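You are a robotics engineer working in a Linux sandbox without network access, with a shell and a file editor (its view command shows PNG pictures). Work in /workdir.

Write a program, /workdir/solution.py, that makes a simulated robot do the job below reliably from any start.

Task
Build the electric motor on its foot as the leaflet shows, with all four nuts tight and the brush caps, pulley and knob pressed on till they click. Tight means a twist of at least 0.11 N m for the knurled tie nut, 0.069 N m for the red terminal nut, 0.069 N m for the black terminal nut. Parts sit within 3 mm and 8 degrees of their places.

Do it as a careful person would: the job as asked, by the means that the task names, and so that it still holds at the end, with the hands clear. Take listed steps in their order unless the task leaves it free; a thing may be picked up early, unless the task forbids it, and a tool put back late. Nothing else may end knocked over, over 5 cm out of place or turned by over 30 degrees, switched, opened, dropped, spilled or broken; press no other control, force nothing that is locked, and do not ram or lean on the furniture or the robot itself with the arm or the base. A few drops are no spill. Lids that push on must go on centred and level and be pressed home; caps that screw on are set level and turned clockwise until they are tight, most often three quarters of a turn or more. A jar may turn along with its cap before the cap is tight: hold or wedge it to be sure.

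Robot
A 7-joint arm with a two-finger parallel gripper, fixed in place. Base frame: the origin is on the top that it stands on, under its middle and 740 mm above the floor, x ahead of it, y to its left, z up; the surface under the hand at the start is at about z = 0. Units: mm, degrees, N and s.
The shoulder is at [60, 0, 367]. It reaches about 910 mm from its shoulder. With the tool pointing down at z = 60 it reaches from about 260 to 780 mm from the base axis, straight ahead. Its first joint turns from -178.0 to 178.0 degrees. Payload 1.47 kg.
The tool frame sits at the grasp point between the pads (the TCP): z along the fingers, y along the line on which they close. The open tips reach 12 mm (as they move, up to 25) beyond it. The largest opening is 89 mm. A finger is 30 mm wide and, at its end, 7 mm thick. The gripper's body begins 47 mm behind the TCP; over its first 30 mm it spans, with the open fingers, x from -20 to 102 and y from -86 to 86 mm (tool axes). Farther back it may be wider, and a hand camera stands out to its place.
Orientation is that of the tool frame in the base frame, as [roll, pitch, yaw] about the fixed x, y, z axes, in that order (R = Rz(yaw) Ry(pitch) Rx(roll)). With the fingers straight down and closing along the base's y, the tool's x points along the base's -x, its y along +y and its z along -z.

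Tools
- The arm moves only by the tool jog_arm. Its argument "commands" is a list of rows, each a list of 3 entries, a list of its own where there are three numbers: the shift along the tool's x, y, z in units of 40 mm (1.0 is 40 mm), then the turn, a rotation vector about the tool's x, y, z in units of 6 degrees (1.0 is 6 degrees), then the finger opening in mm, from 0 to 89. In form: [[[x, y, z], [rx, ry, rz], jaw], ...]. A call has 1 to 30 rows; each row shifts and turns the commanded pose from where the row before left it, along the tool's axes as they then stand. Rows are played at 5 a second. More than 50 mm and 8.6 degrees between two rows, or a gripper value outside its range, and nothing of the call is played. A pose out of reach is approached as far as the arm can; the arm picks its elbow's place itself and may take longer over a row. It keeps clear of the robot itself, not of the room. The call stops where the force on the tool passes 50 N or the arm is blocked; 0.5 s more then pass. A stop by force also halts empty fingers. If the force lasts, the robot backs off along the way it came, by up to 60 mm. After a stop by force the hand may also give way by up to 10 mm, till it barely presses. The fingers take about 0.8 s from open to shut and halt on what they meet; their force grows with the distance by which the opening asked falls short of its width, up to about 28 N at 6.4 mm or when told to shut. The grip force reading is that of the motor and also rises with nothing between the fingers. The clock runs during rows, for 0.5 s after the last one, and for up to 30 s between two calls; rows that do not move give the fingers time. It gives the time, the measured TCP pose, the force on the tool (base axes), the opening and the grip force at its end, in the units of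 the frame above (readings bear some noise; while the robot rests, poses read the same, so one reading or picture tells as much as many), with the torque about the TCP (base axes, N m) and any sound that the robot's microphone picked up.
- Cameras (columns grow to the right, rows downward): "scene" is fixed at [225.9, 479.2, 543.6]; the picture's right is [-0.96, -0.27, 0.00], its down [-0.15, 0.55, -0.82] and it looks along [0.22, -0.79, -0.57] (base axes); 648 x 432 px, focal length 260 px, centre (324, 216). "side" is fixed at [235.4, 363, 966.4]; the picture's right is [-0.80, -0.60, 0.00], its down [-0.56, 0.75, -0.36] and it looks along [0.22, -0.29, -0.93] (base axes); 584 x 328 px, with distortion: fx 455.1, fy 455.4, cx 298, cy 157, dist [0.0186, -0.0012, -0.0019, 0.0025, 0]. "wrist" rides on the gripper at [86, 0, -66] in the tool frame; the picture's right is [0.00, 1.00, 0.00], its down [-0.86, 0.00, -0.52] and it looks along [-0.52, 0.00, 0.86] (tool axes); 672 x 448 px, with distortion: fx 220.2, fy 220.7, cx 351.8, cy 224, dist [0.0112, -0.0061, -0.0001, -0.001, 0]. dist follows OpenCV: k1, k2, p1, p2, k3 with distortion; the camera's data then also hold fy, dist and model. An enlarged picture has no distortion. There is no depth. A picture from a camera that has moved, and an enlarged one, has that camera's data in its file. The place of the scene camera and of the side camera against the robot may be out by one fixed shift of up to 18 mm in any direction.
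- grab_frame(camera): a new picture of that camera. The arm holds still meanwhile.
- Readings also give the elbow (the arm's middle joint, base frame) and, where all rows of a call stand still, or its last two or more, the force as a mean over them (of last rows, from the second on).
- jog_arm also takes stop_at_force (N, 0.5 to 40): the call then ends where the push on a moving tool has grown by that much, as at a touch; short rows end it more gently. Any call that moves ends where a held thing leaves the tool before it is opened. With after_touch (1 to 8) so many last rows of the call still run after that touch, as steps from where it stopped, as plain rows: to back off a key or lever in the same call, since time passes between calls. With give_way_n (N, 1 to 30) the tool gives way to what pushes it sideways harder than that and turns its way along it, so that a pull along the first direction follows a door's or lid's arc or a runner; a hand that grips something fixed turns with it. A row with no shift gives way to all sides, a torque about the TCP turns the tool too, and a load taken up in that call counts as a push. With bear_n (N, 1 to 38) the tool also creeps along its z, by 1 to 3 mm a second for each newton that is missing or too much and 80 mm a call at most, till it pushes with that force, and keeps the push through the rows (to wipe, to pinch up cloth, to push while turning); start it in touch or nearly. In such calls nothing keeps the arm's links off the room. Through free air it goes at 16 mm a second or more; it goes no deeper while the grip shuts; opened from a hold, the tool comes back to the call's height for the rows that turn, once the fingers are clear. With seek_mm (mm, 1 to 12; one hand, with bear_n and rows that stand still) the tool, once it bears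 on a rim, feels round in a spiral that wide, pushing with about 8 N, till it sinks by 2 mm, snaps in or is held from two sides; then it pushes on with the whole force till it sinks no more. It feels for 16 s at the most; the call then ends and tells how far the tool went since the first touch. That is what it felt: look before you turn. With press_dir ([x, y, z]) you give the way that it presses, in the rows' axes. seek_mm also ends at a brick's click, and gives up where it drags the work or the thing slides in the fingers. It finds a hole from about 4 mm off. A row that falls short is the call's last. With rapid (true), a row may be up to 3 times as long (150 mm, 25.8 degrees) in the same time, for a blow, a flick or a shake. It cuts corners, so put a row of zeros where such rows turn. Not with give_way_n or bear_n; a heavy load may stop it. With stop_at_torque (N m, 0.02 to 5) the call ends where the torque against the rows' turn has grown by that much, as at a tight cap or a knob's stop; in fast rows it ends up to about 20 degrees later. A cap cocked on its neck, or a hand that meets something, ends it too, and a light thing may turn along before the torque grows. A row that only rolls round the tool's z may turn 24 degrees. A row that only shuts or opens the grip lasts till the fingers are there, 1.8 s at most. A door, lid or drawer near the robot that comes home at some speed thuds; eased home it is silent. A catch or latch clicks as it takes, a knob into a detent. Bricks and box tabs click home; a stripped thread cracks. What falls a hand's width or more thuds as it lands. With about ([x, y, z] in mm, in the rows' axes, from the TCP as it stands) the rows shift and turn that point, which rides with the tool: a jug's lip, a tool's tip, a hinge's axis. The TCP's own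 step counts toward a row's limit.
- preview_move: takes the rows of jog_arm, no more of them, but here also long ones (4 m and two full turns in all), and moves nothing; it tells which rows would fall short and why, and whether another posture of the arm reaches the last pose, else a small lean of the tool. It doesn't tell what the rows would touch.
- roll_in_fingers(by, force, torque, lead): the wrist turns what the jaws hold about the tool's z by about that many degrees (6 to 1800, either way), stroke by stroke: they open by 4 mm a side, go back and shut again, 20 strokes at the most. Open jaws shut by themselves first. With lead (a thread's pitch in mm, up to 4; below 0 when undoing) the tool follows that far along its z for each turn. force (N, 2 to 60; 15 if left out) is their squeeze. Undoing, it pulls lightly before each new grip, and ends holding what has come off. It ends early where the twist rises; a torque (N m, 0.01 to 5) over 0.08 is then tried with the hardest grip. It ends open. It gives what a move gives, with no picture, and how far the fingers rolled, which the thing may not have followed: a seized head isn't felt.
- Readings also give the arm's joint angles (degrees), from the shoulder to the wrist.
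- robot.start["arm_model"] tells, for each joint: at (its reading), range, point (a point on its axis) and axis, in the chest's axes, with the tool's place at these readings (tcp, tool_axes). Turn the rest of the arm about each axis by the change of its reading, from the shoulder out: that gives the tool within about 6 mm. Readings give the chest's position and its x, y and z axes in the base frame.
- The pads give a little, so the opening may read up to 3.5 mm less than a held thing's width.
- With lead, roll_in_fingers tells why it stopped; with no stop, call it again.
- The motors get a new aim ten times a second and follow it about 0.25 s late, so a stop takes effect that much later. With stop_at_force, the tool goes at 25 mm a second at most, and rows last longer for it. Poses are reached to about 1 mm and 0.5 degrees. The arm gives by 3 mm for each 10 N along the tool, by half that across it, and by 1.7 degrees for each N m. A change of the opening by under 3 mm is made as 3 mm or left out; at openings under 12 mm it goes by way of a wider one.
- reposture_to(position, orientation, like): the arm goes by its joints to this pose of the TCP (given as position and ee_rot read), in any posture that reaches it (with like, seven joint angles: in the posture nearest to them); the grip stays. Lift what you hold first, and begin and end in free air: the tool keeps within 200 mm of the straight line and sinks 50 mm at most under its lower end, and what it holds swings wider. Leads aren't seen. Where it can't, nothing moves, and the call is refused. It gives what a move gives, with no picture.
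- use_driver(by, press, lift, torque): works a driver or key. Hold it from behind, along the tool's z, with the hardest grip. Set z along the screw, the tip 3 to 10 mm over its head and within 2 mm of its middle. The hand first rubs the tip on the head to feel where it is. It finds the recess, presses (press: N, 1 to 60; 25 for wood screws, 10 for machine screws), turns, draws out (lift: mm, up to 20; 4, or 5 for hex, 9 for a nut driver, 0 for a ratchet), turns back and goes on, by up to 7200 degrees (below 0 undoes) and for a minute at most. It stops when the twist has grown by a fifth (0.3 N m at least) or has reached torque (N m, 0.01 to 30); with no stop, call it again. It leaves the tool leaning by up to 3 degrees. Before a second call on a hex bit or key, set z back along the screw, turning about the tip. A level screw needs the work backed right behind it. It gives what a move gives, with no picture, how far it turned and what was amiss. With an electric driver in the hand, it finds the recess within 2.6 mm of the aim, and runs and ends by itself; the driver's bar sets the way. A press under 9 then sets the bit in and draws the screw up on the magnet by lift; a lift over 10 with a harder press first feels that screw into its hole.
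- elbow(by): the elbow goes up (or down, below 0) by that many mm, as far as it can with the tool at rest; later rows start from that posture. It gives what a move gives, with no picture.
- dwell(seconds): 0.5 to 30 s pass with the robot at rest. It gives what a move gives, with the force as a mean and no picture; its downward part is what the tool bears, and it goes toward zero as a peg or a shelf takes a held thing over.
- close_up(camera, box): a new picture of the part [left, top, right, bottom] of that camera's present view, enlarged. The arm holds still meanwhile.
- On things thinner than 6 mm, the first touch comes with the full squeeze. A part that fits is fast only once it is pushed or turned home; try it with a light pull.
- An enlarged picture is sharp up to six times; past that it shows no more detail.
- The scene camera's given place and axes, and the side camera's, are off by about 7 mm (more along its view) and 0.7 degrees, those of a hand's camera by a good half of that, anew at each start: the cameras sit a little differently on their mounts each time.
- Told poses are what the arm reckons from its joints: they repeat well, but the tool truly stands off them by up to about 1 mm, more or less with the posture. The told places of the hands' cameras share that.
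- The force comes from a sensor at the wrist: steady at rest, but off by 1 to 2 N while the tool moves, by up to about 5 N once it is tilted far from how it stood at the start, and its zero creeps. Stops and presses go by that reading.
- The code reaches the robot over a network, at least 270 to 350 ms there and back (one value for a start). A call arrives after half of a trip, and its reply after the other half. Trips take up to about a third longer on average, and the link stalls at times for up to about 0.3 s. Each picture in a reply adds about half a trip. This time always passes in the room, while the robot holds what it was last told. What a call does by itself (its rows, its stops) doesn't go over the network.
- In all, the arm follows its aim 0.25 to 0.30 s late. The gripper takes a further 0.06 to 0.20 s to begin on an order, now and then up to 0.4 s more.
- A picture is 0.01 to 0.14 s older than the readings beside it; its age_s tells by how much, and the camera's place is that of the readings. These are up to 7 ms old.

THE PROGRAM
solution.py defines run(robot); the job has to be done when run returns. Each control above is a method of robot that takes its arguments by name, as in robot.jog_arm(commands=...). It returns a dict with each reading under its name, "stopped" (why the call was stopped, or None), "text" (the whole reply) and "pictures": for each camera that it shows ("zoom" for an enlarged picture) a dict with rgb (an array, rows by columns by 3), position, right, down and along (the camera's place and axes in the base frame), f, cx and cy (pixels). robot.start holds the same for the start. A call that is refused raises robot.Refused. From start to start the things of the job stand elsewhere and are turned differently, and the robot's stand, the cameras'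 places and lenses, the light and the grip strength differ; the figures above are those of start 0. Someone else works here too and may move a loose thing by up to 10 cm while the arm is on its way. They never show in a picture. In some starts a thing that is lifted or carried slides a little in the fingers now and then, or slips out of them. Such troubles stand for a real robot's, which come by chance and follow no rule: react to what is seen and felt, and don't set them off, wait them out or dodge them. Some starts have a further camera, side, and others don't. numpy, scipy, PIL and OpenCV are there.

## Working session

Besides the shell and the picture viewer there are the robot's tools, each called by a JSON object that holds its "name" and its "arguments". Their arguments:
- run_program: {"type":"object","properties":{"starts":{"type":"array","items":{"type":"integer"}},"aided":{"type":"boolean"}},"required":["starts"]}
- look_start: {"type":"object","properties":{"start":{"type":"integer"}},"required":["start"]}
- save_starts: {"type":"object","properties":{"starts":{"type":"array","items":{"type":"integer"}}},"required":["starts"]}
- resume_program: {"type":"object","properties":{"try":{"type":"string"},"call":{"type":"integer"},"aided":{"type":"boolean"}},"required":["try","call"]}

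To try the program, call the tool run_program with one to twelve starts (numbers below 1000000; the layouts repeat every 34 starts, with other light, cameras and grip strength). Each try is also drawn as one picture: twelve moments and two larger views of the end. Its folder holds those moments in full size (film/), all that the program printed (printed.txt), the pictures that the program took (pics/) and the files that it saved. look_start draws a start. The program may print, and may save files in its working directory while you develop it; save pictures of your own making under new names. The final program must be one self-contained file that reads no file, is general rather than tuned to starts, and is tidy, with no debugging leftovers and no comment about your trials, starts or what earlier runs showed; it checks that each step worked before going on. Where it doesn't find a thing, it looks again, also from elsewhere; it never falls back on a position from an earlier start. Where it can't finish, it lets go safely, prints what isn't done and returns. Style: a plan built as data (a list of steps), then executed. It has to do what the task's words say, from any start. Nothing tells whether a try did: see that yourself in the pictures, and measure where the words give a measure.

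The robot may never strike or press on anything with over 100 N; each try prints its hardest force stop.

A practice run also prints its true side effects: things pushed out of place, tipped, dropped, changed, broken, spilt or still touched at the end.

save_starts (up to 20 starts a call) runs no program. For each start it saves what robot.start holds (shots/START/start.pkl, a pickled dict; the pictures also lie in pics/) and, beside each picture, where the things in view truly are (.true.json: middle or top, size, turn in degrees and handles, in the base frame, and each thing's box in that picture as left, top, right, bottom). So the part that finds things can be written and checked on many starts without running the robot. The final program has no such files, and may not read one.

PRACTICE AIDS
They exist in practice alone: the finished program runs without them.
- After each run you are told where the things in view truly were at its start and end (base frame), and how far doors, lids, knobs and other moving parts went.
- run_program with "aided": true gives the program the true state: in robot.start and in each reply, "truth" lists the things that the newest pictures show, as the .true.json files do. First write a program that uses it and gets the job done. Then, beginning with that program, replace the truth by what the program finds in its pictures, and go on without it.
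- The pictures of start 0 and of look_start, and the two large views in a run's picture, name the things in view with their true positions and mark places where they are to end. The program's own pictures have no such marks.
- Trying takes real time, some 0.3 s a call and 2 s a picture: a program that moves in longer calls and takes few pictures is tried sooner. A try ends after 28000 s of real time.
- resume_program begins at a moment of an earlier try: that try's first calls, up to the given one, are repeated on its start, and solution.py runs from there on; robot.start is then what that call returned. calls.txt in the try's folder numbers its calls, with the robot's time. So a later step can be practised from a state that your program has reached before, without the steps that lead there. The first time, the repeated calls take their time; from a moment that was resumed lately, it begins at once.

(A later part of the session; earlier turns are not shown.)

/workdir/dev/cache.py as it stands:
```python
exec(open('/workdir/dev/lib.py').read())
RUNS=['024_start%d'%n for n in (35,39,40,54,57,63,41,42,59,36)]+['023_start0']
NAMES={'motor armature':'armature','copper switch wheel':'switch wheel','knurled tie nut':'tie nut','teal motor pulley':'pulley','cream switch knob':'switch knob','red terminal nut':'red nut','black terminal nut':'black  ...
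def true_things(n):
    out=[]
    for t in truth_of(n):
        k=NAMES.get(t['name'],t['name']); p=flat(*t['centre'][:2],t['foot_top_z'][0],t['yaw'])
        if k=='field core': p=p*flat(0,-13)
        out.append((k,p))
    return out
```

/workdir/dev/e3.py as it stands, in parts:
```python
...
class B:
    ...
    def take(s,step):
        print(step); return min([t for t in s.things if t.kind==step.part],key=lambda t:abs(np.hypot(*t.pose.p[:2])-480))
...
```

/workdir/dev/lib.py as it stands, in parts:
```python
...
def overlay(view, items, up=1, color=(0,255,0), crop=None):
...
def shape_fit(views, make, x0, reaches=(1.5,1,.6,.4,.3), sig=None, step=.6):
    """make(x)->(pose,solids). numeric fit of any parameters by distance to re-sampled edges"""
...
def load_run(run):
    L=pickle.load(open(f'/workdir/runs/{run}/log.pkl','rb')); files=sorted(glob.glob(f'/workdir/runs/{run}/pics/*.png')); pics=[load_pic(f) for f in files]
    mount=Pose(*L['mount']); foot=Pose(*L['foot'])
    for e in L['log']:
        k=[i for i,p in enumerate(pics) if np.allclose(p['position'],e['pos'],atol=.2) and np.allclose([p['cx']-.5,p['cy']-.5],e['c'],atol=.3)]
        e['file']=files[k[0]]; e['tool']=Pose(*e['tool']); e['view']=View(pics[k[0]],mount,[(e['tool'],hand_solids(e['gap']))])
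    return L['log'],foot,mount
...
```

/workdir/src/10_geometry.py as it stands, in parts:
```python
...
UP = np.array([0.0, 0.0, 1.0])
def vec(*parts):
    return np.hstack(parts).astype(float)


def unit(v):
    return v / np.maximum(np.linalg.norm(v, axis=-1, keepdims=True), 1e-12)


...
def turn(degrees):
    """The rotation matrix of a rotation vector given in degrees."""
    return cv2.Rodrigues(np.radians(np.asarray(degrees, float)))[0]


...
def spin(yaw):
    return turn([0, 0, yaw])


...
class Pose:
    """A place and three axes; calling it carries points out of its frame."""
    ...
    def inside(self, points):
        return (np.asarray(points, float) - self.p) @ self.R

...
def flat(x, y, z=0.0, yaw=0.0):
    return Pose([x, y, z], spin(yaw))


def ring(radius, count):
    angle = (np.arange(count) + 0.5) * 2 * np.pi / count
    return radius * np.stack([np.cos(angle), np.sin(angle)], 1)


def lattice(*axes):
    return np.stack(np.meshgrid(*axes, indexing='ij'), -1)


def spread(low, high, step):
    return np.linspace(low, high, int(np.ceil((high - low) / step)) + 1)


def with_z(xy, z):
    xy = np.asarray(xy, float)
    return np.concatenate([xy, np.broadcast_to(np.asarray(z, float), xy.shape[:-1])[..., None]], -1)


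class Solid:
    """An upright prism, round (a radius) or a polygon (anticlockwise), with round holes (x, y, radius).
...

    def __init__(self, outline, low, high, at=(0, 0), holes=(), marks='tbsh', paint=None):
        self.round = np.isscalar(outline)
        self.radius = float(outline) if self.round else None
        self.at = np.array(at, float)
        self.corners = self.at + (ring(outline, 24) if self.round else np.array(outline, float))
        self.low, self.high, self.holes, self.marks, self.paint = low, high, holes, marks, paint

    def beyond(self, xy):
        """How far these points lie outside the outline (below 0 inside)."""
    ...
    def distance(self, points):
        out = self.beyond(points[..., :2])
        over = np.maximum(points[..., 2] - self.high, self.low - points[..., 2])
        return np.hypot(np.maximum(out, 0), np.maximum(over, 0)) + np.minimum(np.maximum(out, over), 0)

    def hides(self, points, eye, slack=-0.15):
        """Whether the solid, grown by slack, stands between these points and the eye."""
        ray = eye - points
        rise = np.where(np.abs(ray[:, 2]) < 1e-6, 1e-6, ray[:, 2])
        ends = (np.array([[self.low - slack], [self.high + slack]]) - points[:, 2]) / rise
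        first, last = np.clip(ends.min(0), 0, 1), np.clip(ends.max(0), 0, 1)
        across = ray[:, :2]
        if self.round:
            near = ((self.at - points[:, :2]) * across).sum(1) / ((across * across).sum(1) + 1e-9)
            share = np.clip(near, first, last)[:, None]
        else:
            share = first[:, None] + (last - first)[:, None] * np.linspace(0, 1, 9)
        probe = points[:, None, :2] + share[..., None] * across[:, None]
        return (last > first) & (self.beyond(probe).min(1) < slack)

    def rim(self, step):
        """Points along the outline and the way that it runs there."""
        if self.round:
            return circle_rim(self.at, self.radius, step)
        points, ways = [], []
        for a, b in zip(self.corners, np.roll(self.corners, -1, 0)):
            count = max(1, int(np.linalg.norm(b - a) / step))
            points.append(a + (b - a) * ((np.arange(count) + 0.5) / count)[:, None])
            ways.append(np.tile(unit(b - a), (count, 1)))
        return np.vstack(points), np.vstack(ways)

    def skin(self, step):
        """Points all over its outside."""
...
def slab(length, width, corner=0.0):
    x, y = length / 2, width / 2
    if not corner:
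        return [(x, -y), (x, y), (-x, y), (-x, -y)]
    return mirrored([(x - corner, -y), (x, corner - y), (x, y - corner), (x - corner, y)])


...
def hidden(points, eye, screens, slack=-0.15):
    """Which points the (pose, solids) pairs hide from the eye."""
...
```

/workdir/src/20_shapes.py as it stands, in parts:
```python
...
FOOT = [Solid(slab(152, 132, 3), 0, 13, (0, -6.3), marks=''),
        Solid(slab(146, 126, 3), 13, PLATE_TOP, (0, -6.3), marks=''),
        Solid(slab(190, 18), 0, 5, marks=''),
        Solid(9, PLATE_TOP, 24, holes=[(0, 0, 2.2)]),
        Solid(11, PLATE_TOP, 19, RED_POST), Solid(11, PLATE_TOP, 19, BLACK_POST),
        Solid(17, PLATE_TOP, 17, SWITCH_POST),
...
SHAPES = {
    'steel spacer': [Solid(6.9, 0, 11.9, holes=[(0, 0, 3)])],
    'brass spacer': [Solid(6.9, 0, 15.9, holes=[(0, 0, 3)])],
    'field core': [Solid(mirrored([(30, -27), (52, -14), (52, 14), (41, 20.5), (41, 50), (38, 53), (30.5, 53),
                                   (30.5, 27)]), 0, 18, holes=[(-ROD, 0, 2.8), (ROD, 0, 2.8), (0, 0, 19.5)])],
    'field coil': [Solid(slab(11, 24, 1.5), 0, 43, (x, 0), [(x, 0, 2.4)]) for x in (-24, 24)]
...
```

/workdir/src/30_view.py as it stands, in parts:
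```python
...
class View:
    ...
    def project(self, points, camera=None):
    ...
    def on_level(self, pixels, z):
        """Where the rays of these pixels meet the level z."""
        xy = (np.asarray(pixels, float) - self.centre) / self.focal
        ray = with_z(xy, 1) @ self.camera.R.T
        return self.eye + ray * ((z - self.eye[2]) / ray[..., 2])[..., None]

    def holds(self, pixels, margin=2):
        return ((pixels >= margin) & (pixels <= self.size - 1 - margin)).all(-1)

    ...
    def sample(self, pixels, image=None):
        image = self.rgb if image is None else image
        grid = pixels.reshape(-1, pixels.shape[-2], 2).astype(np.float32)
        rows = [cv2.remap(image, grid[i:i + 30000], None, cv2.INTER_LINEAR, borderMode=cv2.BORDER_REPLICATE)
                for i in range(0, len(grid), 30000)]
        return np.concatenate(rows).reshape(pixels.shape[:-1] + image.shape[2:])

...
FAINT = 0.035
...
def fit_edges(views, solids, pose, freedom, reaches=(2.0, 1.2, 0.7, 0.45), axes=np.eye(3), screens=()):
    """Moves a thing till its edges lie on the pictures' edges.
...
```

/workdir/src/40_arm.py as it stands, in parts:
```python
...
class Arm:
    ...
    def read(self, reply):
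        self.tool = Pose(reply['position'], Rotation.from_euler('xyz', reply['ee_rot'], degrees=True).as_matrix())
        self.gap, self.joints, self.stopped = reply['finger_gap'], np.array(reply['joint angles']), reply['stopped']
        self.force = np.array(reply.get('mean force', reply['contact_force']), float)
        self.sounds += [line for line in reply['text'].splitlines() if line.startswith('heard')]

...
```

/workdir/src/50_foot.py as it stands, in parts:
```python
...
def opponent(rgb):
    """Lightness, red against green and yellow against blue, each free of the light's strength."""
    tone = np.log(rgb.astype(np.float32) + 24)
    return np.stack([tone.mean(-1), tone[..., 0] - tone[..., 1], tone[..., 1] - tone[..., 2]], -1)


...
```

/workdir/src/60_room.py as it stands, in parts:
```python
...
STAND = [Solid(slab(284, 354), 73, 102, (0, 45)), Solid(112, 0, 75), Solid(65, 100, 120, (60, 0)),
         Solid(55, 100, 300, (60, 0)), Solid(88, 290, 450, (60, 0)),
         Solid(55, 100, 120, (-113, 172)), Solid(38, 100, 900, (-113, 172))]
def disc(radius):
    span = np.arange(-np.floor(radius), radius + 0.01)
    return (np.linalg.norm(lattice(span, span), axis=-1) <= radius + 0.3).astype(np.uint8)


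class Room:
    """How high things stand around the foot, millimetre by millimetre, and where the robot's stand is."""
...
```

View /workdir/v/a.png

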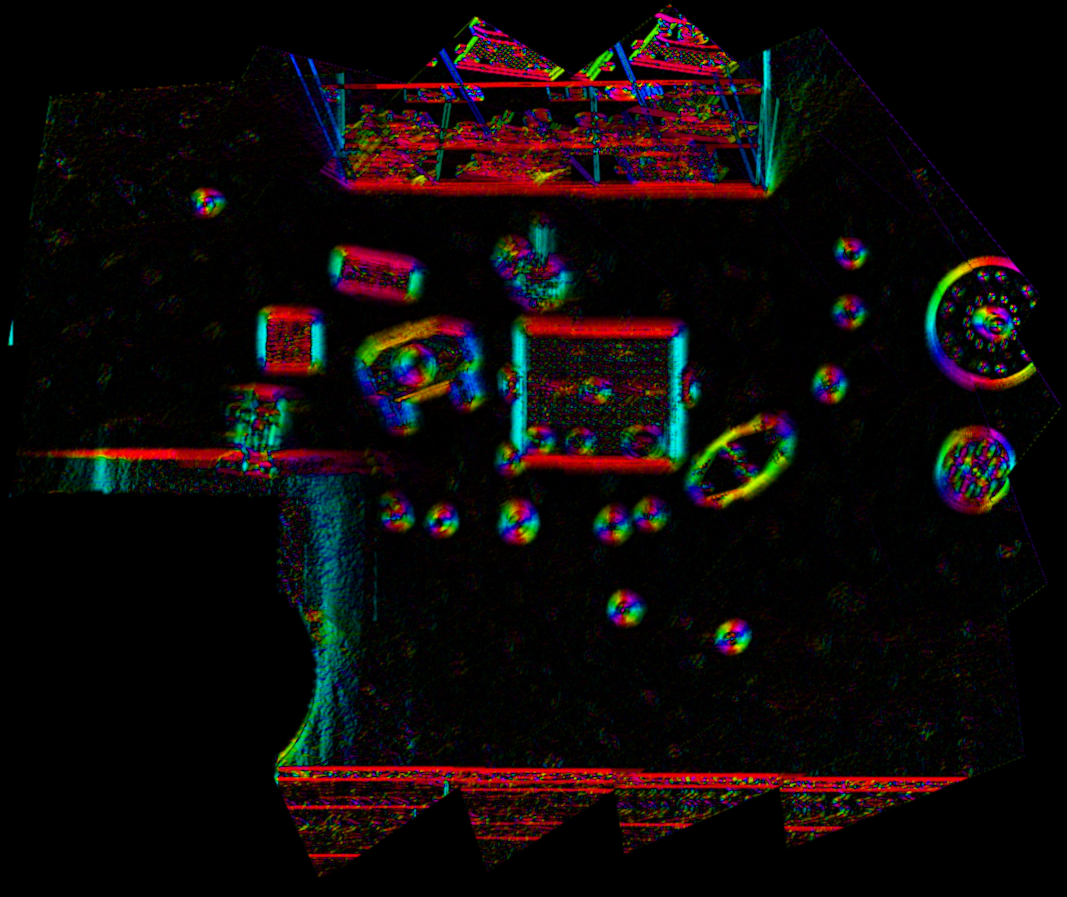

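```bash
cd /workdir && python3 - <<'E'
p='src/10_geometry.py'; s=open(p).read()
a=s.index("        across = ray[:, :2]\n"); b=s.index("    def rim(self")
s=s[:a]+'''        across, offset = ray[:, :2], points[:, :2] - self.middle
        nearest = np.clip(-(offset * across).sum(1) / ((across * across).sum(1) + 1e-9), first, last)
        hit = (last > first) & (np.linalg.norm(offset + nearest[:, None] * across, axis=1) < self.radius + slack)
        if not self.round and hit.any():
            share = first[hit, None] + (last - first)[hit, None] * np.linspace(0, 1, 9)
            hit[hit] = self.beyond(points[hit, None, :2] + share[..., None] * across[hit, None]).min(1) < slack
        return hit

'''+s[b:]
s=s.replace('''        self.radius = float(outline) if self.round else None
        self.at = np.array(at, float)
        self.corners = self.at + (ring(outline, 24) if self.round else np.array(outline, float))
        self.low, self.high, self.holes, self.marks, self.paint = low, high, holes, marks, paint
''','''        self.corners = (ring(outline, 24) if self.round else np.array(outline, float)) + at
        self.middle = self.corners.mean(0)
        self.radius = np.linalg.norm(self.corners - self.middle, axis=1).max()
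        self.low, self.high, self.holes, self.marks = low, high, holes, marks
''').replace("marks='tbsh', paint=None","marks='tbsh'").replace("self.at","self.middle")
open(p,'w').write(s)
p='src/20_shapes.py'; s=open(p).read()
s+='''
# Lightness, red against green and yellow against blue of each kind, as against the bench.
PAINTS = {
    'steel spacer': (-0.1, 0.02, 0.01), 'brass spacer': (-0.2, 0.15, 0.42), 'field core': (-0.2, 0.06, 0.05),
    'field coil': (-0.6, 0.42, 0.2), 'armature': (-0.35, 0.25, 0.15), 'brush plate': (-0.25, 0.36, 0.23),
    'tie nut': (-0.1, 0.18, 0.47), 'carbon brush': (-0.4, 0.06, 0.03), 'brush cap': (-0.55, 0.02, 0.01),
    'pulley': (-0.3, -0.34, 0.02), 'red nut': (-0.4, 0.7, 0.04), 'black nut': (-0.55, 0.02, 0.01),
    'switch wheel': (0, 0.47, 0.43), 'switch knob': (0.02, 0.09, 0.15), 'brush block': (0, 0.3, 0.4),
    'spare block': (0, 0.3, 0.4),
}
'''
open(p,'w').write(s)
E
cat > src/65_find.py <<'E'
# ---------------------------------------------------------------- finding things in pictures

class Thing:
    """A part of the kit and where it is."""

    def __init__(self, kind, pose):
        self.kind, self.pose, self.solids = kind, pose, SHAPES[kind]

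    @property
    def body(self):
        return self.pose, self.solids

    @property
    def middle(self):
        return self.pose(skin_of(self.kind).mean(0))

    def overlaps(self, pose, solids):
        """Whether the thing would reach well into that body."""
        points = pose.inside(self.pose(skin_of(self.kind)))
        return np.mean(np.min([solid.distance(points) for solid in solids], 0) < 0.5) > 0.2


@lru_cache(maxsize=None)
def skin_of(kind):
    step = max(solid.radius for solid in SHAPES[kind]) ** 0.5 * 0.8
    return np.vstack([solid.skin(step) for solid in SHAPES[kind]])


def resting(kind, tilt=(0, 0), level=0.0):
    """The pose of a thing tilted by this rotation vector with its lowest point on the level."""
    axes = turn(vec(tilt, 0))
    return Pose((level - (skin_of(kind) @ axes[2]).min()) * UP, axes)


class Mosaic:
    """A stretch of the bench from above, a cell to the millimetre, put together from several close-ups."""

    def __init__(self, foot, views):
        self.foot, self.views, self.fields = foot, views, {}
        spans = np.vstack([self.footprint(view, 0) for view in views])
        self.corner = np.maximum(spans.min(0), Room.CORNER).astype(int)
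        self.size = np.minimum(spans.max(0), Room.CORNER + Room.SIZE).astype(int) - self.corner
        self.sights = [self.sight(view) for view in views]

    @staticmethod
    def frame(view):
        return np.float32([[0, 0], [1, 0], [1, 1], [0, 1]] * (view.size - 1))

    def footprint(self, view, z):
        return self.foot.inside(view.on_level(self.frame(view), z))[:, :2]

    def laid_flat(self, view, image, z):
        """The cells that a picture covers at this height, and the image in them."""
        outline = self.footprint(view, z) - self.corner
        low = np.clip(outline.min(0), 0, self.size - 8).astype(int)
        high = np.clip(outline.max(0), low + 8, self.size).astype(int)
        mapping = cv2.getPerspectiveTransform(self.frame(view), np.float32(outline - low)[:, ::-1].copy())
        return tuple(map(slice, low, high)), cv2.warpPerspective(image, mapping, (high - low)[::-1].tolist())

    @staticmethod
    def sight(view):
        """Which pixels look past the hand and the robot's stand."""
        pixels = lattice(*[spread(0, side - 1, 8) for side in view.size[::-1]])[..., ::-1]
        blocked = hidden(view.on_level(pixels.reshape(-1, 2), 1), view.eye, view.screens + [(Pose(), STAND)], 1.0)
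        sight = cv2.resize(np.float32(~blocked.reshape(pixels.shape[:2])), view.size.tolist())
        return cv2.erode(sight, disc(5), borderValue=0)

    def field(self, z):
        """The sharp edges that lie at this height, as complex numbers: their strength and twice their direction."""
        if z not in self.fields:
            total, count = np.zeros(self.size, np.complex64), np.zeros(self.size, np.float32)
            for view, sight in zip(self.views, self.sights):
                cells, tone = self.laid_flat(view, view.tone(0.8), z)
                edge = ((cv2.Sobel(tone, -1, 0, 1) + 1j * cv2.Sobel(tone, -1, 1, 0)) ** 2).sum(-1) / 64 + 1e-9
                steep = np.sqrt(np.abs(edge))
                ridge = np.maximum(steep - 0.8 * cv2.GaussianBlur(steep, (0, 0), 2.5) - 0.004, 0)
                seen = self.laid_flat(view, sight, z)[1]
                total[cells] += seen * edge / np.abs(edge) * ridge / (ridge + FAINT)
                count[cells] += seen
            pairs = np.dstack([total.real, total.imag]) / np.maximum(count, 1)[..., None]
            self.fields[z] = cv2.GaussianBlur(pairs, (0, 0), 0.9).view(np.complex64)[..., 0]
        return self.fields[z]

    def seeds(self, kind, rest, where, count):
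        """The poses of a thing, resting so and within the mask where, whose outline from above is seen best."""
        solids, eye = SHAPES[kind], rest.inside(5000 * UP)
        reach = np.linalg.norm(rest(skin_of(kind))[:, :2], axis=1).max()
        edges = [edge for solid in solids for edge in solid.edges(eye, max(2, reach / 9))]
        points, ways = np.vstack([edge[0] for edge in edges]), np.vstack([edge[1] for edge in edges]) @ rest.R.T
        keep = ~hidden(points, eye, [(Pose(), solids)]) & (np.abs(ways[:, 2]) < 0.8)
        points, ways = rest(points[keep]), ways[keep]
        turning = rest.lean % 180 > 5 or not all(solid.round for solid in solids)
        stride = 2 if turning else 1
        cells = np.argwhere(where[::stride, ::stride]) * stride
        margin = int(reach) + 2
        fields = {z: np.pad(self.field(z), margin) for z in set(4 * np.round(points[:, 2] / 4))}
        width = self.size[1] + 2 * margin
        spots, best, best_yaw = (cells + margin) @ [width, 1], -1.0, 0.0
        for yaw in np.arange(0, 360, min(180 / reach, 12) if turning else 360):
            score = 0
            for point, way in zip(points @ spin(yaw).T, unit(ways[:, :2]) @ spin(yaw)[:2, :2].T):
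                edge = fields[4 * np.round(point[2] / 4)].take(spots + int(np.round(point[:2]) @ [width, 1]))
                score = score + (edge * np.complex64(complex(way[1], way[0]) ** 2)).real
            best_yaw, best = np.where(score > best, yaw, best_yaw), np.maximum(best, score)
        found = []
        while len(found) < count and np.max(best, initial=0) > 0.04 * len(points):
            top = best.argmax()
            found.append((best[top] / len(points), self.foot * flat(*cells[top] + self.corner, 0, best_yaw[top]) * rest))
            best = np.where(np.linalg.norm(cells - cells[top], axis=1) < 9, 0, best)
        return found
E
cat > dev/f1.py <<'E'
exec(open('/workdir/dev/cache.py').read())
import time
for run in RUNS[:int(sys.argv[1])]:
    n=int(run.split('start')[1]); log,foot,mount=load_run(run); V=[e['view'] for e in log if e['tag']=='tile']
    t=time.time(); m=Mosaic(foot,V); T=true_things(n)
    busy=cv2.dilate(np.uint8(np.abs(m.field(12))>.12),disc(22))>0; xy=lattice(*[np.arange(s) for s in m.size])+m.corner
    where=busy&(xy[...,1]<245)&(xy[...,1]>-330)&(FOOT[0].beyond(xy)>0)
    print(run,where.sum(),round(time.time()-t,1))
    for k in SHAPES:
        if k=='carbon brush': continue
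        t=time.time(); S=m.seeds(k,resting(k,level=9 if k=='brush plate' else 0),where,8)
        print('  %-14s %.1fs'%(k,time.time()-t),' '.join('%.2f%s'%(s,'*' if any(kk==k and np.linalg.norm((pp.p-p.p)[:2])<5 for kk,pp in T) else ' ') for s,p in S), sum(kk==k for kk,_ in T))
E
python3 dev/f1.py 3
```

```text
024_start35 266416 1.5
  steel spacer   0.0s 0.35* 0.29  0.29  0.28  0.28  0.27  0.25  0.23  2
  brass spacer   0.3s 0.31* 0.30* 0.29  0.28  0.27  0.25  0.24  0.24  2
  field core     2.3s 0.36* 0.18  0.13  0.12  0.11  0.11  0.11  0.10  1
  field coil     0.9s 0.20* 0.15  0.15  0.15  0.15  0.15  0.14  0.14  1
  armature       0.5s 0.32* 0.20  0.15  0.15  0.14  0.14  0.13  0.12  1
  brush plate    2.1s 0.28* 0.13  0.12  0.12  0.11  0.10  0.10  0.10  1
  tie nut        0.3s 0.38* 0.35* 0.31  0.29  0.26  0.24  0.22  0.22  2
  brush cap      0.0s 0.45  0.41  0.36  0.36  0.35  0.35  0.34  0.33* 2
  pulley         0.1s 0.43* 0.24  0.23  0.22  0.22  0.22  0.21  0.21  1
  red nut        0.1s 0.38  0.32  0.32  0.27  0.26  0.24  0.24  0.23  0
  black nut      0.1s 0.38  0.32  0.32  0.27  0.26  0.24  0.24  0.23  0
  switch wheel   0.3s 0.30  0.24* 0.20  0.18  0.16  0.16  0.15  0.15  1
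  switch knob    0.1s 0.40  0.39  0.36  0.35  0.33  0.32  0.31  0.29  0
  brush block    0.5s 0.34  0.29  0.27  0.27  0.26  0.24  0.23  0.22  0Traceback (most recent call last):
  File "/workdir/dev/f1.py", line 11, in <module>
    t=time.time(); S=m.seeds(k,resting(k,level=9 if k=='brush plate' else 0),where,8)
                     ~~~~~~~^^^^^^^^^^^^^^^^^^^^^^^^^^^^^^^^^^^^^^^^^^^^^^^^^^^^^^^^^
  File "/workdir/src/65_find.py", line 102, in seeds
    edge = fields[4 * np.round(point[2] / 4)].take(spots + int(np.round(point[:2]) @ [width, 1]))
           ~~~~~~^^^^^^^^^^^^^^^^^^^^^^^^^^^^
KeyError: np.float64(12.0)
```

```bash
cd /workdir && python3 - <<'E'
p='src/65_find.py'; s=open(p).read()
s=s.replace('''        margin = int(reach) + 2
        fields = {z: np.pad(self.field(z), margin) for z in set(4 * np.round(points[:, 2] / 4))}
''','''        margin, levels = int(reach) + 2, 4 * np.round(points[:, 2] / 4 - 0.01)
        fields = {z: np.pad(self.field(z), margin) for z in set(levels)}
''').replace('''            for point, way in zip(points @ spin(yaw).T, unit(ways[:, :2]) @ spin(yaw)[:2, :2].T):
                edge = fields[4 * np.round(point[2] / 4)].take(''','''            for z, point, way in zip(levels, points @ spin(yaw).T, unit(ways[:, :2]) @ spin(yaw)[:2, :2].T):
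                edge = fields[z].take(''')
s+='''

def colours_at(view, points, screens=()):
    """The opponent colours of those of the points that are in plain sight."""
    pixels = view.project(points)
    pixels = pixels[view.holds(pixels) & ~hidden(points, view.eye, view.screens + list(screens))]
    return opponent(view.sample(pixels)) if len(pixels) else np.zeros((0, 3))


def bench_colour(foot, views):
    spots = lattice(spread(-300, 300, 15), spread(-200, 150, 15)).reshape(-1, 2)
    spots = foot(with_z(spots[FOOT[0].beyond(spots) > 15], 0))
    return np.median(np.vstack([colours_at(view, spots) for view in views]), 0)


def paint_of(thing, views, bench, screens=()):
    """A thing's colour as against the bench, from the pictures that show it."""
    points = thing.pose(skin_of(thing.kind))
    samples = [colours_at(view, points, [thing.body, *screens]) for view in views]
    paints = [np.median(colours, 0) for colours in samples if len(colours) > 5]
    return np.median(paints, 0) - bench if paints else np.full(3, np.inf)
'''
open(p,'w').write(s)
E
cat > dev/f2.py <<'E'
exec(open('/workdir/dev/cache.py').read())
import time,collections
R=collections.defaultdict(list)
for run in RUNS:
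    n=int(run.split('start')[1]); log,foot,mount=load_run(run); V=[e['view'] for e in log if e['tag']=='tile']; b=bench_colour(foot,V); print(run,b)
    for k,p in true_things(n):
        if k=='armature' and n%34 in (6,20): continue
        t=Thing(k,p); W=[v for v in V if v.holds(v.project(t.middle),12)]
        f=fit_edges(W,t.solids,p,[2,2,0,0,0,0 if t.solids[0].round else 4]); t.pose=f.pose
        R[k].append(vec(paint_of(t,W,b),f.support,len(W),(f.pose.p-p.p)[:2]))
for k,v in R.items():
    v=np.array(v); print('%-14s'%k,len(v),'min',v.min(0),'med',np.median(v,0),'max',v.max(0))
E
python3 dev/f2.py
```

```text
024_start35 [ 5.11 -0.07 -0.02]
024_start39 [ 5.25 -0.03  0.03]
024_start40 [ 4.97 -0.03  0.01]
024_start54 [4.99 0.01 0.01]
024_start57 [ 5.06 -0.01  0.04]
024_start63 [ 5.04 -0.05 -0.01]
024_start41 [ 5.02 -0.04 -0.03]
024_start42 [ 4.98 -0.02  0.01]
024_start59 [5.07 0.01 0.03]
024_start36 [ 5.16 -0.09 -0.06]
023_start0 [ 5.02 -0.07 -0.01]
steel spacer   22 min [-0.36 -0.   -0.    0.24  2.   -1.87 -1.68] med [-0.22  0.02  0.01  0.55  4.    0.09 -0.53] max [-0.1   0.03  0.02  0.79  5.    1.33  2.37]
brass spacer   22 min [-0.45  0.1   0.27  0.26  2.   -1.89 -1.36] med [-0.29  0.15  0.39  0.52  3.5  -0.16 -0.44] max [-0.16  0.17  0.46  0.77  5.    1.83  1.45]
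field core     11 min [-0.24  0.05  0.04  0.42  2.   -1.76 -1.27] med [-0.16  0.05  0.04  0.66  4.    0.02 -0.72] max [-0.06  0.06  0.05  0.86  5.    0.94  2.17]
field coil     11 min [-0.65  0.36  0.15  0.27  3.   -1.94 -2.09] med [-0.61  0.39  0.18  0.58  4.   -0.32 -0.48] max [-0.53  0.41  0.19  0.84  6.    1.24  1.35]
armature       9 min [-0.4   0.11  0.09  0.44  3.   -1.79 -1.39] med [-0.34  0.15  0.1   0.6   3.    0.01 -0.03] max [-0.25  0.24  0.12  0.91  6.    1.13  0.77]
brush plate    11 min [-0.3   0.35  0.14  0.47  3.   -1.53 -1.35] med [-0.23  0.37  0.15  0.62  4.    0.08  0.12] max [-0.18  0.41  0.17  0.84  6.    1.57  1.4 ]
carbon brush   12 min [-0.38  0.28  0.33  0.31  3.   -0.71 -1.68] med [-0.19  0.31  0.37  0.5   5.    0.51  0.45] max [-0.07  0.36  0.55  0.57  5.    1.61  1.7 ]
switch wheel   11 min [-0.17  0.21  0.24  0.31  2.   -1.1  -1.67] med [-0.01  0.45  0.42  0.54  5.   -0.22 -0.74] max [0.08 0.47 0.43 0.66 6.   1.17 0.62]
tie nut        22 min [-0.39  0.07  0.3   0.27  2.   -2.23 -1.44] med [-0.1   0.12  0.42  0.56  3.5  -0.05 -0.34] max [0.17 0.18 0.51 0.76 5.   1.62 1.04]
brush cap      22 min [-1.05  0.01  0.    0.39  1.   -2.16 -2.12] med [-0.55  0.02  0.01  0.61  3.   -0.4  -0.19] max [-0.15  0.03  0.02  0.93  6.    2.05  1.56]
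pulley         11 min [-0.31 -0.37  0.02  0.36  2.   -1.56 -1.93] med [-0.21 -0.25  0.02  0.6   4.   -0.34 -0.38] max [-0.07 -0.15  0.03  0.75  6.    1.3   1.38]
switch knob    5 min [-0.14  0.04  0.11  0.38  3.   -1.09 -2.37] med [ 0.04  0.08  0.15  0.58  3.   -0.18 -0.5 ] max [ 0.09  0.09  0.16  0.75  5.    1.12 -0.43]
red nut        5 min [-0.5   0.63  0.03  0.36  2.   -0.95 -1.52] med [-0.47  0.67  0.03  0.66  4.   -0.35 -0.39] max [-0.29  0.73  0.04  0.85  5.    1.1   0.28]
```

```bash
cd /workdir && python3 - <<'E'
p='src/20_shapes.py'; s=open(p).read()
a=s.index("PAINTS = {")
s=s[:a]+'''PAINTS = {
    'steel spacer': (-0.2, 0.02, 0.01), 'brass spacer': (-0.3, 0.15, 0.38), 'field core': (-0.15, 0.05, 0.04),
    'field coil': (-0.6, 0.39, 0.18), 'armature': (-0.35, 0.18, 0.11), 'brush plate': (-0.25, 0.37, 0.17),
    'tie nut': (-0.1, 0.13, 0.42), 'carbon brush': (-0.4, 0.06, 0.03), 'brush cap': (-0.65, 0.02, 0.01),
    'pulley': (-0.2, -0.27, 0.02), 'red nut': (-0.45, 0.67, 0.03), 'black nut': (-0.65, 0.02, 0.01),
    'switch wheel': (0, 0.43, 0.4), 'switch knob': (0, 0.08, 0.15), 'brush block': (0, 0.3, 0.35),
    'spare block': (0, 0.3, 0.35),
}
'''
open(p,'w').write(s)
p='src/65_find.py'; s=open(p).read()
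s+='''

def tint_match(thing, views, bench, screens=()):
    """From 0 to 1, how well the colour seen suits the thing's kind."""
    due = np.array(PAINTS[thing.kind])
    play = np.array([0.4, 0.06, 0.06]) + [0, 0.25, 0.25] * np.abs(due)
    return float(np.exp(-0.5 * np.sum(((paint_of(thing, views, bench, screens) - due) / play) ** 2)))


def best_views(views, point, count=3):
    pixels = [view.project(point) for view in views]
    shown = [(np.abs(pixel / view.size - 0.5).max(), i) for i, (view, pixel) in enumerate(zip(views, pixels))
             if view.holds(pixel, 12) and not hidden(point[None], view.eye, view.screens + [(Pose(), STAND)])[0]]
    return [views[i] for _, i in sorted(shown)[:count]]
'''
open(p,'w').write(s)
E
cat > dev/f3.py <<'E'
exec(open('/workdir/dev/cache.py').read())
import time
for run in RUNS[int(sys.argv[1]):int(sys.argv[2])]:
    n=int(run.split('start')[1]); log,foot,mount=load_run(run); V=[e['view'] for e in log if e['tag']=='tile']; b=bench_colour(foot,V)
    t=time.time(); m=Mosaic(foot,V); T=true_things(n)
    busy=cv2.dilate(np.uint8(np.abs(m.field(12))>.15),disc(20))>0; xy=lattice(*[np.arange(s) for s in m.size])+m.corner
    where=busy&(xy[...,1]<245)&(xy[...,1]>-330)&(FOOT[0].beyond(xy)>0)
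    print(run,where.sum(),round(time.time()-t,1))
    for k in SHAPES:
        if k=='carbon brush': continue
        t=time.time(); S=m.seeds(k,resting(k,level=9 if k=='brush plate' else 0),where,30); C=[]
        for s,p in S:
            th=Thing(k,p); W=best_views(V,th.middle); C.append((s*tint_match(th,W,b),s,th,W))
        out=[]
        for _,s,th,W in sorted(C,key=lambda c:-c[0])[:5]:
            F=[fit_edges([v],th.solids,th.pose,[2,2,0,0,0,0 if th.solids[0].round else 4],(2.5,1.5,.8)) for v in W]
            if not F: continue
            sup=np.mean([f.support for f in F]); th.pose=max(F,key=lambda f:f.support).pose; c=tint_match(th,W,b)
            who=[kk for kk,pp in T if np.linalg.norm((pp.p-th.pose.p)[:2])<6]
            out.append((sup*c,'%.2f/%.2f/%.2f %s'%(s,sup,c,'*' if k in who else who[0][:5] if who else '(%d,%d)'%tuple(foot.inside(th.pose.p)[:2]))))
        print('  %-13s %.1fs'%(k,time.time()-t),' | '.join(o for _,o in sorted(out)[::-1]))
E
python3 dev/f3.py 0 3
```

```text
024_start35 236790 1.5
  steel spacer  0.3s 0.35/0.71/0.97 * | 0.21/0.62/0.91 * | 0.22/0.48/0.91 brush | 0.21/0.44/0.74 brush | 0.18/0.34/0.89 (-430,-40)
  brass spacer  0.5s 0.30/0.67/0.88 * | 0.31/0.54/0.86 * | 0.19/0.47/0.31 (134,212) | 0.23/0.33/0.22 (-19,-114) | 0.25/0.35/0.17 (396,-81)
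  field core    2.9s 0.36/0.86/1.00 * | 0.18/0.36/0.88 (-445,-100) | 0.13/0.21/0.96 (-443,-89) | 0.12/0.24/0.81 (161,234) | 0.11/0.21/0.93 (-455,-98)
  field coil    1.8s 0.20/0.78/0.99 * | 0.11/0.37/0.12 (137,243) | 0.15/0.43/0.09 (109,235) | 0.11/0.34/0.11 (-34,237) | 0.15/0.34/0.09 (108,221)
  armature      0.9s 0.32/0.71/0.91 * | 0.11/0.33/0.73 (134,224) | 0.13/0.33/0.56 (-153,222) | 0.12/0.30/0.57 (-187,212) | 0.14/0.28/0.52 (-148,214)
  brush plate   2.3s 0.28/0.86/0.96 * | 0.10/0.35/0.10 (-45,226) | 0.12/0.32/0.08 (78,222) | 0.10/0.23/0.10 (150,230) | 0.09/0.18/0.11 (394,-96)
  tie nut       0.5s 0.38/0.79/0.78 * | 0.35/0.67/0.79 * | 0.21/0.64/0.59 (379,-78) | 0.22/0.35/0.81 (396,67) | 0.20/0.25/0.58 (401,-80)
  brush cap     0.3s 0.33/0.88/0.89 * | 0.30/0.68/0.94 * | 0.30/0.34/0.83 (-439,-51) | 0.26/0.35/0.71 (-429,-43) | 0.35/0.52/0.41 steel
  pulley        0.4s 0.43/0.71/0.51 * | 0.23/0.31/0.08 (135,136) | 0.20/0.27/0.09 (-20,-113) | 0.19/0.23/0.09 brush | 0.19/0.19/0.09 steel
  red nut       0.3s 0.32/0.85/0.75 (189,-44) | 0.18/0.52/0.03 (133,214) | 0.14/0.34/0.04 (100,240) | 0.15/0.38/0.02 (78,213) | 0.24/0.36/0.01 brush
  black nut     0.3s 0.26/0.44/0.90 (140,137) | 0.24/0.36/0.71 brush | 0.24/0.30/0.67 brush | 0.21/0.49/0.40 steel | 0.20/0.31/0.46 brass
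  switch wheel  0.7s 0.24/0.59/0.91 * | 0.13/0.31/0.12 (377,-78) | 0.18/0.33/0.08 (357,-78) | 0.14/0.28/0.07 (398,63) | 0.15/0.26/0.05 (396,-81)
  switch knob   0.3s 0.39/0.62/0.96 (-20,-114) | 0.29/0.39/0.75 brass | 0.28/0.29/0.77 (367,-96) | 0.40/0.36/0.46 (388,-59) | 0.27/0.26/0.62 (367,-59)
  brush block   0.9s 0.34/0.52/0.89 (-234,43) | 0.22/0.34/0.59 (-221,41) | 0.21/0.35/0.30 (-235,34) | 0.27/0.47/0.04 (-187,217) | 0.26/0.50/0.04 (-176,217)
  spare block   1.0s 0.27/0.39/0.62 (-311,43) | 0.14/0.33/0.57 (-312,33) | 0.17/0.29/0.30 (185,27) | 0.20/0.29/0.28 brush | 0.14/0.22/0.31 (159,27)
024_start39 240634 1.6
  steel spacer  0.3s 0.47/0.89/0.96 * | 0.46/0.79/0.99 * | 0.19/0.39/0.92 (453,-103) | 0.21/0.37/0.80 brush | 0.23/0.35/0.60 (-6,80)
  brass spacer  0.6s 0.39/0.82/0.87 * | 0.43/0.86/0.62 * | 0.29/0.41/0.52 (367,-48) | 0.20/0.38/0.51 (374,-91) | 0.32/0.45/0.37 (388,-48)
  field core    2.8s 0.43/0.89/0.99 * | 0.10/0.32/0.95 (-146,-87) | 0.09/0.28/0.97 (-127,-86) | 0.10/0.26/0.93 (-137,-96) | 0.11/0.22/0.99 (-138,-79)
  field coil    1.6s 0.28/0.93/0.99 * | 0.10/0.28/0.72 (-86,-190) | 0.13/0.41/0.08 (-76,237) | 0.12/0.38/0.07 (-64,239) | 0.12/0.31/0.07 (86,237)
  armature      0.9s 0.42/0.93/0.97 * | 0.11/0.42/0.52 (-70,223) | 0.14/0.34/0.57 (-184,216) | 0.11/0.34/0.56 (-231,210) | 0.10/0.17/0.54 (407,244)
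  brush plate   2.2s 0.41/0.89/1.00 * | 0.10/0.37/0.10 (99,226) | 0.09/0.36/0.10 (86,226) | 0.12/0.25/0.15 (384,-59) | 0.10/0.31/0.10 (110,226)
  tie nut       0.6s 0.39/0.81/0.86 * | 0.49/0.82/0.85 * | 0.20/0.30/0.54 (366,-56) | 0.19/0.29/0.51 (362,-89) | 0.26/0.47/0.32 (395,-73)
  brush cap     0.3s 0.38/0.92/0.96 * | 0.41/0.79/0.82 * | 0.20/0.40/0.89 (-6,80) | 0.43/0.56/0.44 steel | 0.36/0.55/0.44 steel
  pulley        0.4s 0.50/0.77/0.93 * | 0.23/0.29/0.09 (-8,76) | 0.18/0.28/0.09 brush | 0.17/0.23/0.10 brush | 0.20/0.24/0.09 steel
  red nut       0.3s 0.42/0.73/0.88 * | 0.14/0.23/0.06 (200,33) | 0.35/0.72/0.02 (-5,78) | 0.14/0.29/0.04 (199,2) | 0.16/0.22/0.04 (240,24)
  black nut     0.3s 0.35/0.72/0.96 (-5,78) | 0.19/0.34/0.85 brush | 0.23/0.31/0.79 brush | 0.21/0.43/0.46 steel | 0.27/0.38/0.38 (447,-103)
  switch wheel  0.7s 0.15/0.39/0.59 (-197,102) | 0.18/0.40/0.43 (-241,104) | 0.30/0.65/0.26 * | 0.13/0.37/0.36 (-249,104) | 0.16/0.20/0.30 (240,25)
  switch knob   0.3s 0.48/0.62/0.81 * | 0.29/0.47/0.48 brass | 0.24/0.42/0.40 (82,2) | 0.41/0.43/0.20 steel | 0.26/0.32/0.00 (394,69)
  brush block   0.7s 0.58/0.85/0.58 (-221,102) | 0.35/0.55/0.60 (-212,102) | 0.34/0.55/0.51 (-230,102) | 0.28/0.47/0.49 (-201,101) | 0.27/0.47/0.47 (-240,102)
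  spare block   1.0s 0.41/0.59/0.57 (-309,41) | 0.16/0.31/0.46 (369,-60) | 0.16/0.26/0.47 (387,-61) | 0.14/0.27/0.35 (188,20) | 0.22/0.26/0.34 brush
024_start40 233859 1.6
  steel spacer  0.3s 0.46/0.69/0.96 * | 0.55/0.62/0.86 * | 0.22/0.37/0.91 (179,9) | 0.22/0.39/0.62 brush | 0.24/0.42/0.38 brush
  brass spacer  0.6s 0.44/0.67/0.82 * | 0.50/0.65/0.83 * | 0.27/0.41/0.17 (-247,64) | 0.19/0.25/0.24 (356,-79) | 0.19/0.26/0.23 (366,-97)
  field core    2.9s 0.42/0.87/0.99 * | 0.12/0.34/0.96 (-188,-40) | 0.13/0.32/0.95 (-195,-26) | 0.12/0.23/0.95 (-173,156) | 0.10/0.20/0.96 (-196,-45)
  field coil    1.9s 0.29/0.75/1.00 * | 0.11/0.37/0.09 (62,214) | 0.11/0.28/0.09 (36,223) | 0.12/0.33/0.06 (32,194) | 0.12/0.28/0.06 (0,195)
  armature      0.9s 0.10/0.36/0.76 (61,199) | 0.11/0.39/0.62 (25,199) | 0.14/0.25/0.87 field | 0.18/0.31/0.71 (-102,18) | 0.10/0.30/0.63 (-98,14)
  brush plate   2.3s 0.37/0.80/0.87 * | 0.08/0.13/0.85 (149,81) | 0.08/0.10/0.86 (173,72) | 0.08/0.28/0.27 (-309,41) | 0.08/0.11/0.60 (149,68)
  tie nut       0.6s 0.48/0.83/0.87 * | 0.47/0.75/0.76 * | 0.25/0.42/0.61 (384,-80) | 0.20/0.25/0.65 (372,-94) | 0.20/0.29/0.46 (371,-59)
  brush cap     0.3s 0.41/0.82/0.97 * | 0.40/0.79/0.98 * | 0.58/0.76/0.46 steel | 0.41/0.56/0.43 steel | 0.19/0.19/0.94 (-576,-78)
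  pulley        0.4s 0.51/0.73/0.94 * | 0.24/0.30/0.09 (181,11) | 0.22/0.26/0.08 (-246,61) | 0.22/0.22/0.09 steel | 0.20/0.20/0.09 steel
  red nut       0.3s 0.51/0.75/0.99 (145,-85) | 0.15/0.29/0.09 (157,91) | 0.13/0.21/0.10 (205,83) | 0.16/0.19/0.10 (117,71) | 0.37/0.67/0.02 (179,9)
  black nut     0.3s 0.37/0.67/0.85 (179,9) | 0.26/0.36/0.62 brush | 0.25/0.44/0.49 steel | 0.27/0.32/0.66 brush | 0.22/0.29/0.40 steel
  switch wheel  0.7s 0.35/0.59/0.97 * | 0.13/0.37/0.51 carbo | 0.13/0.35/0.48 (-142,113) | 0.16/0.28/0.56 carbo | 0.13/0.23/0.20 (119,72)
  switch knob   0.3s 0.52/0.66/0.99 (-247,61) | 0.52/0.41/0.24 steel | 0.41/0.39/0.22 steel | 0.42/0.43/0.18 brass | 0.33/0.39/0.17 brass
  brush block   0.8s 0.54/0.81/0.80 (-171,113) | 0.32/0.58/0.83 (-178,114) | 0.30/0.53/0.78 (-160,113) | 0.26/0.51/0.69 carbo | 0.28/0.50/0.59 carbo
  spare block   1.0s 0.44/0.53/0.64 (-310,42) | 0.16/0.34/0.78 (-310,30) | 0.14/0.31/0.64 (-320,41) | 0.16/0.35/0.34 (-301,41) | 0.20/0.40/0.04 (-159,103)
```

```bash
cd /workdir && cat > dev/f4.py <<'E'
exec(open('/workdir/dev/cache.py').read())
ims=[]
for run in RUNS[1:4]:
    log,foot,mount=load_run(run); V=[e['view'] for e in log if e['tag']=='tile']
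    W=best_views(V,foot([-310,41,10]),4)
    mk=lambda x:(foot*flat(x[0],x[1],0,x[2]),[Solid(slab(x[3],x[3],x[4]),0,x[5],holes=[(0,0,x[6])])])
    x,r=shape_fit(W,mk,[-310,41,0,52,4,14,2.6],(3,2,1.5,1,.6)); print(x,r)
    ims+=[overlay(v,[mk(x)],3,crop=(mk(x)[0]([0,0,8]),200)) for v in (W*2)[:4]]
cv2.imwrite('v/a.jpg',np.vstack([np.hstack(ims[i:i+4]) for i in range(0,8,4)]))
E
python3 dev/f4.py
```

```text
[-308.7    41.3    -0.11   50.77    6.     12.56    1.9 ] 0.500069693387541
[-309.74   41.02    0.11   48.57    3.47   10.68    1.7 ] 0.23993576216060525
[-308.7    43.44    0.06   47.67    1.34   13.75    2.19] 0.5102590887718907
```

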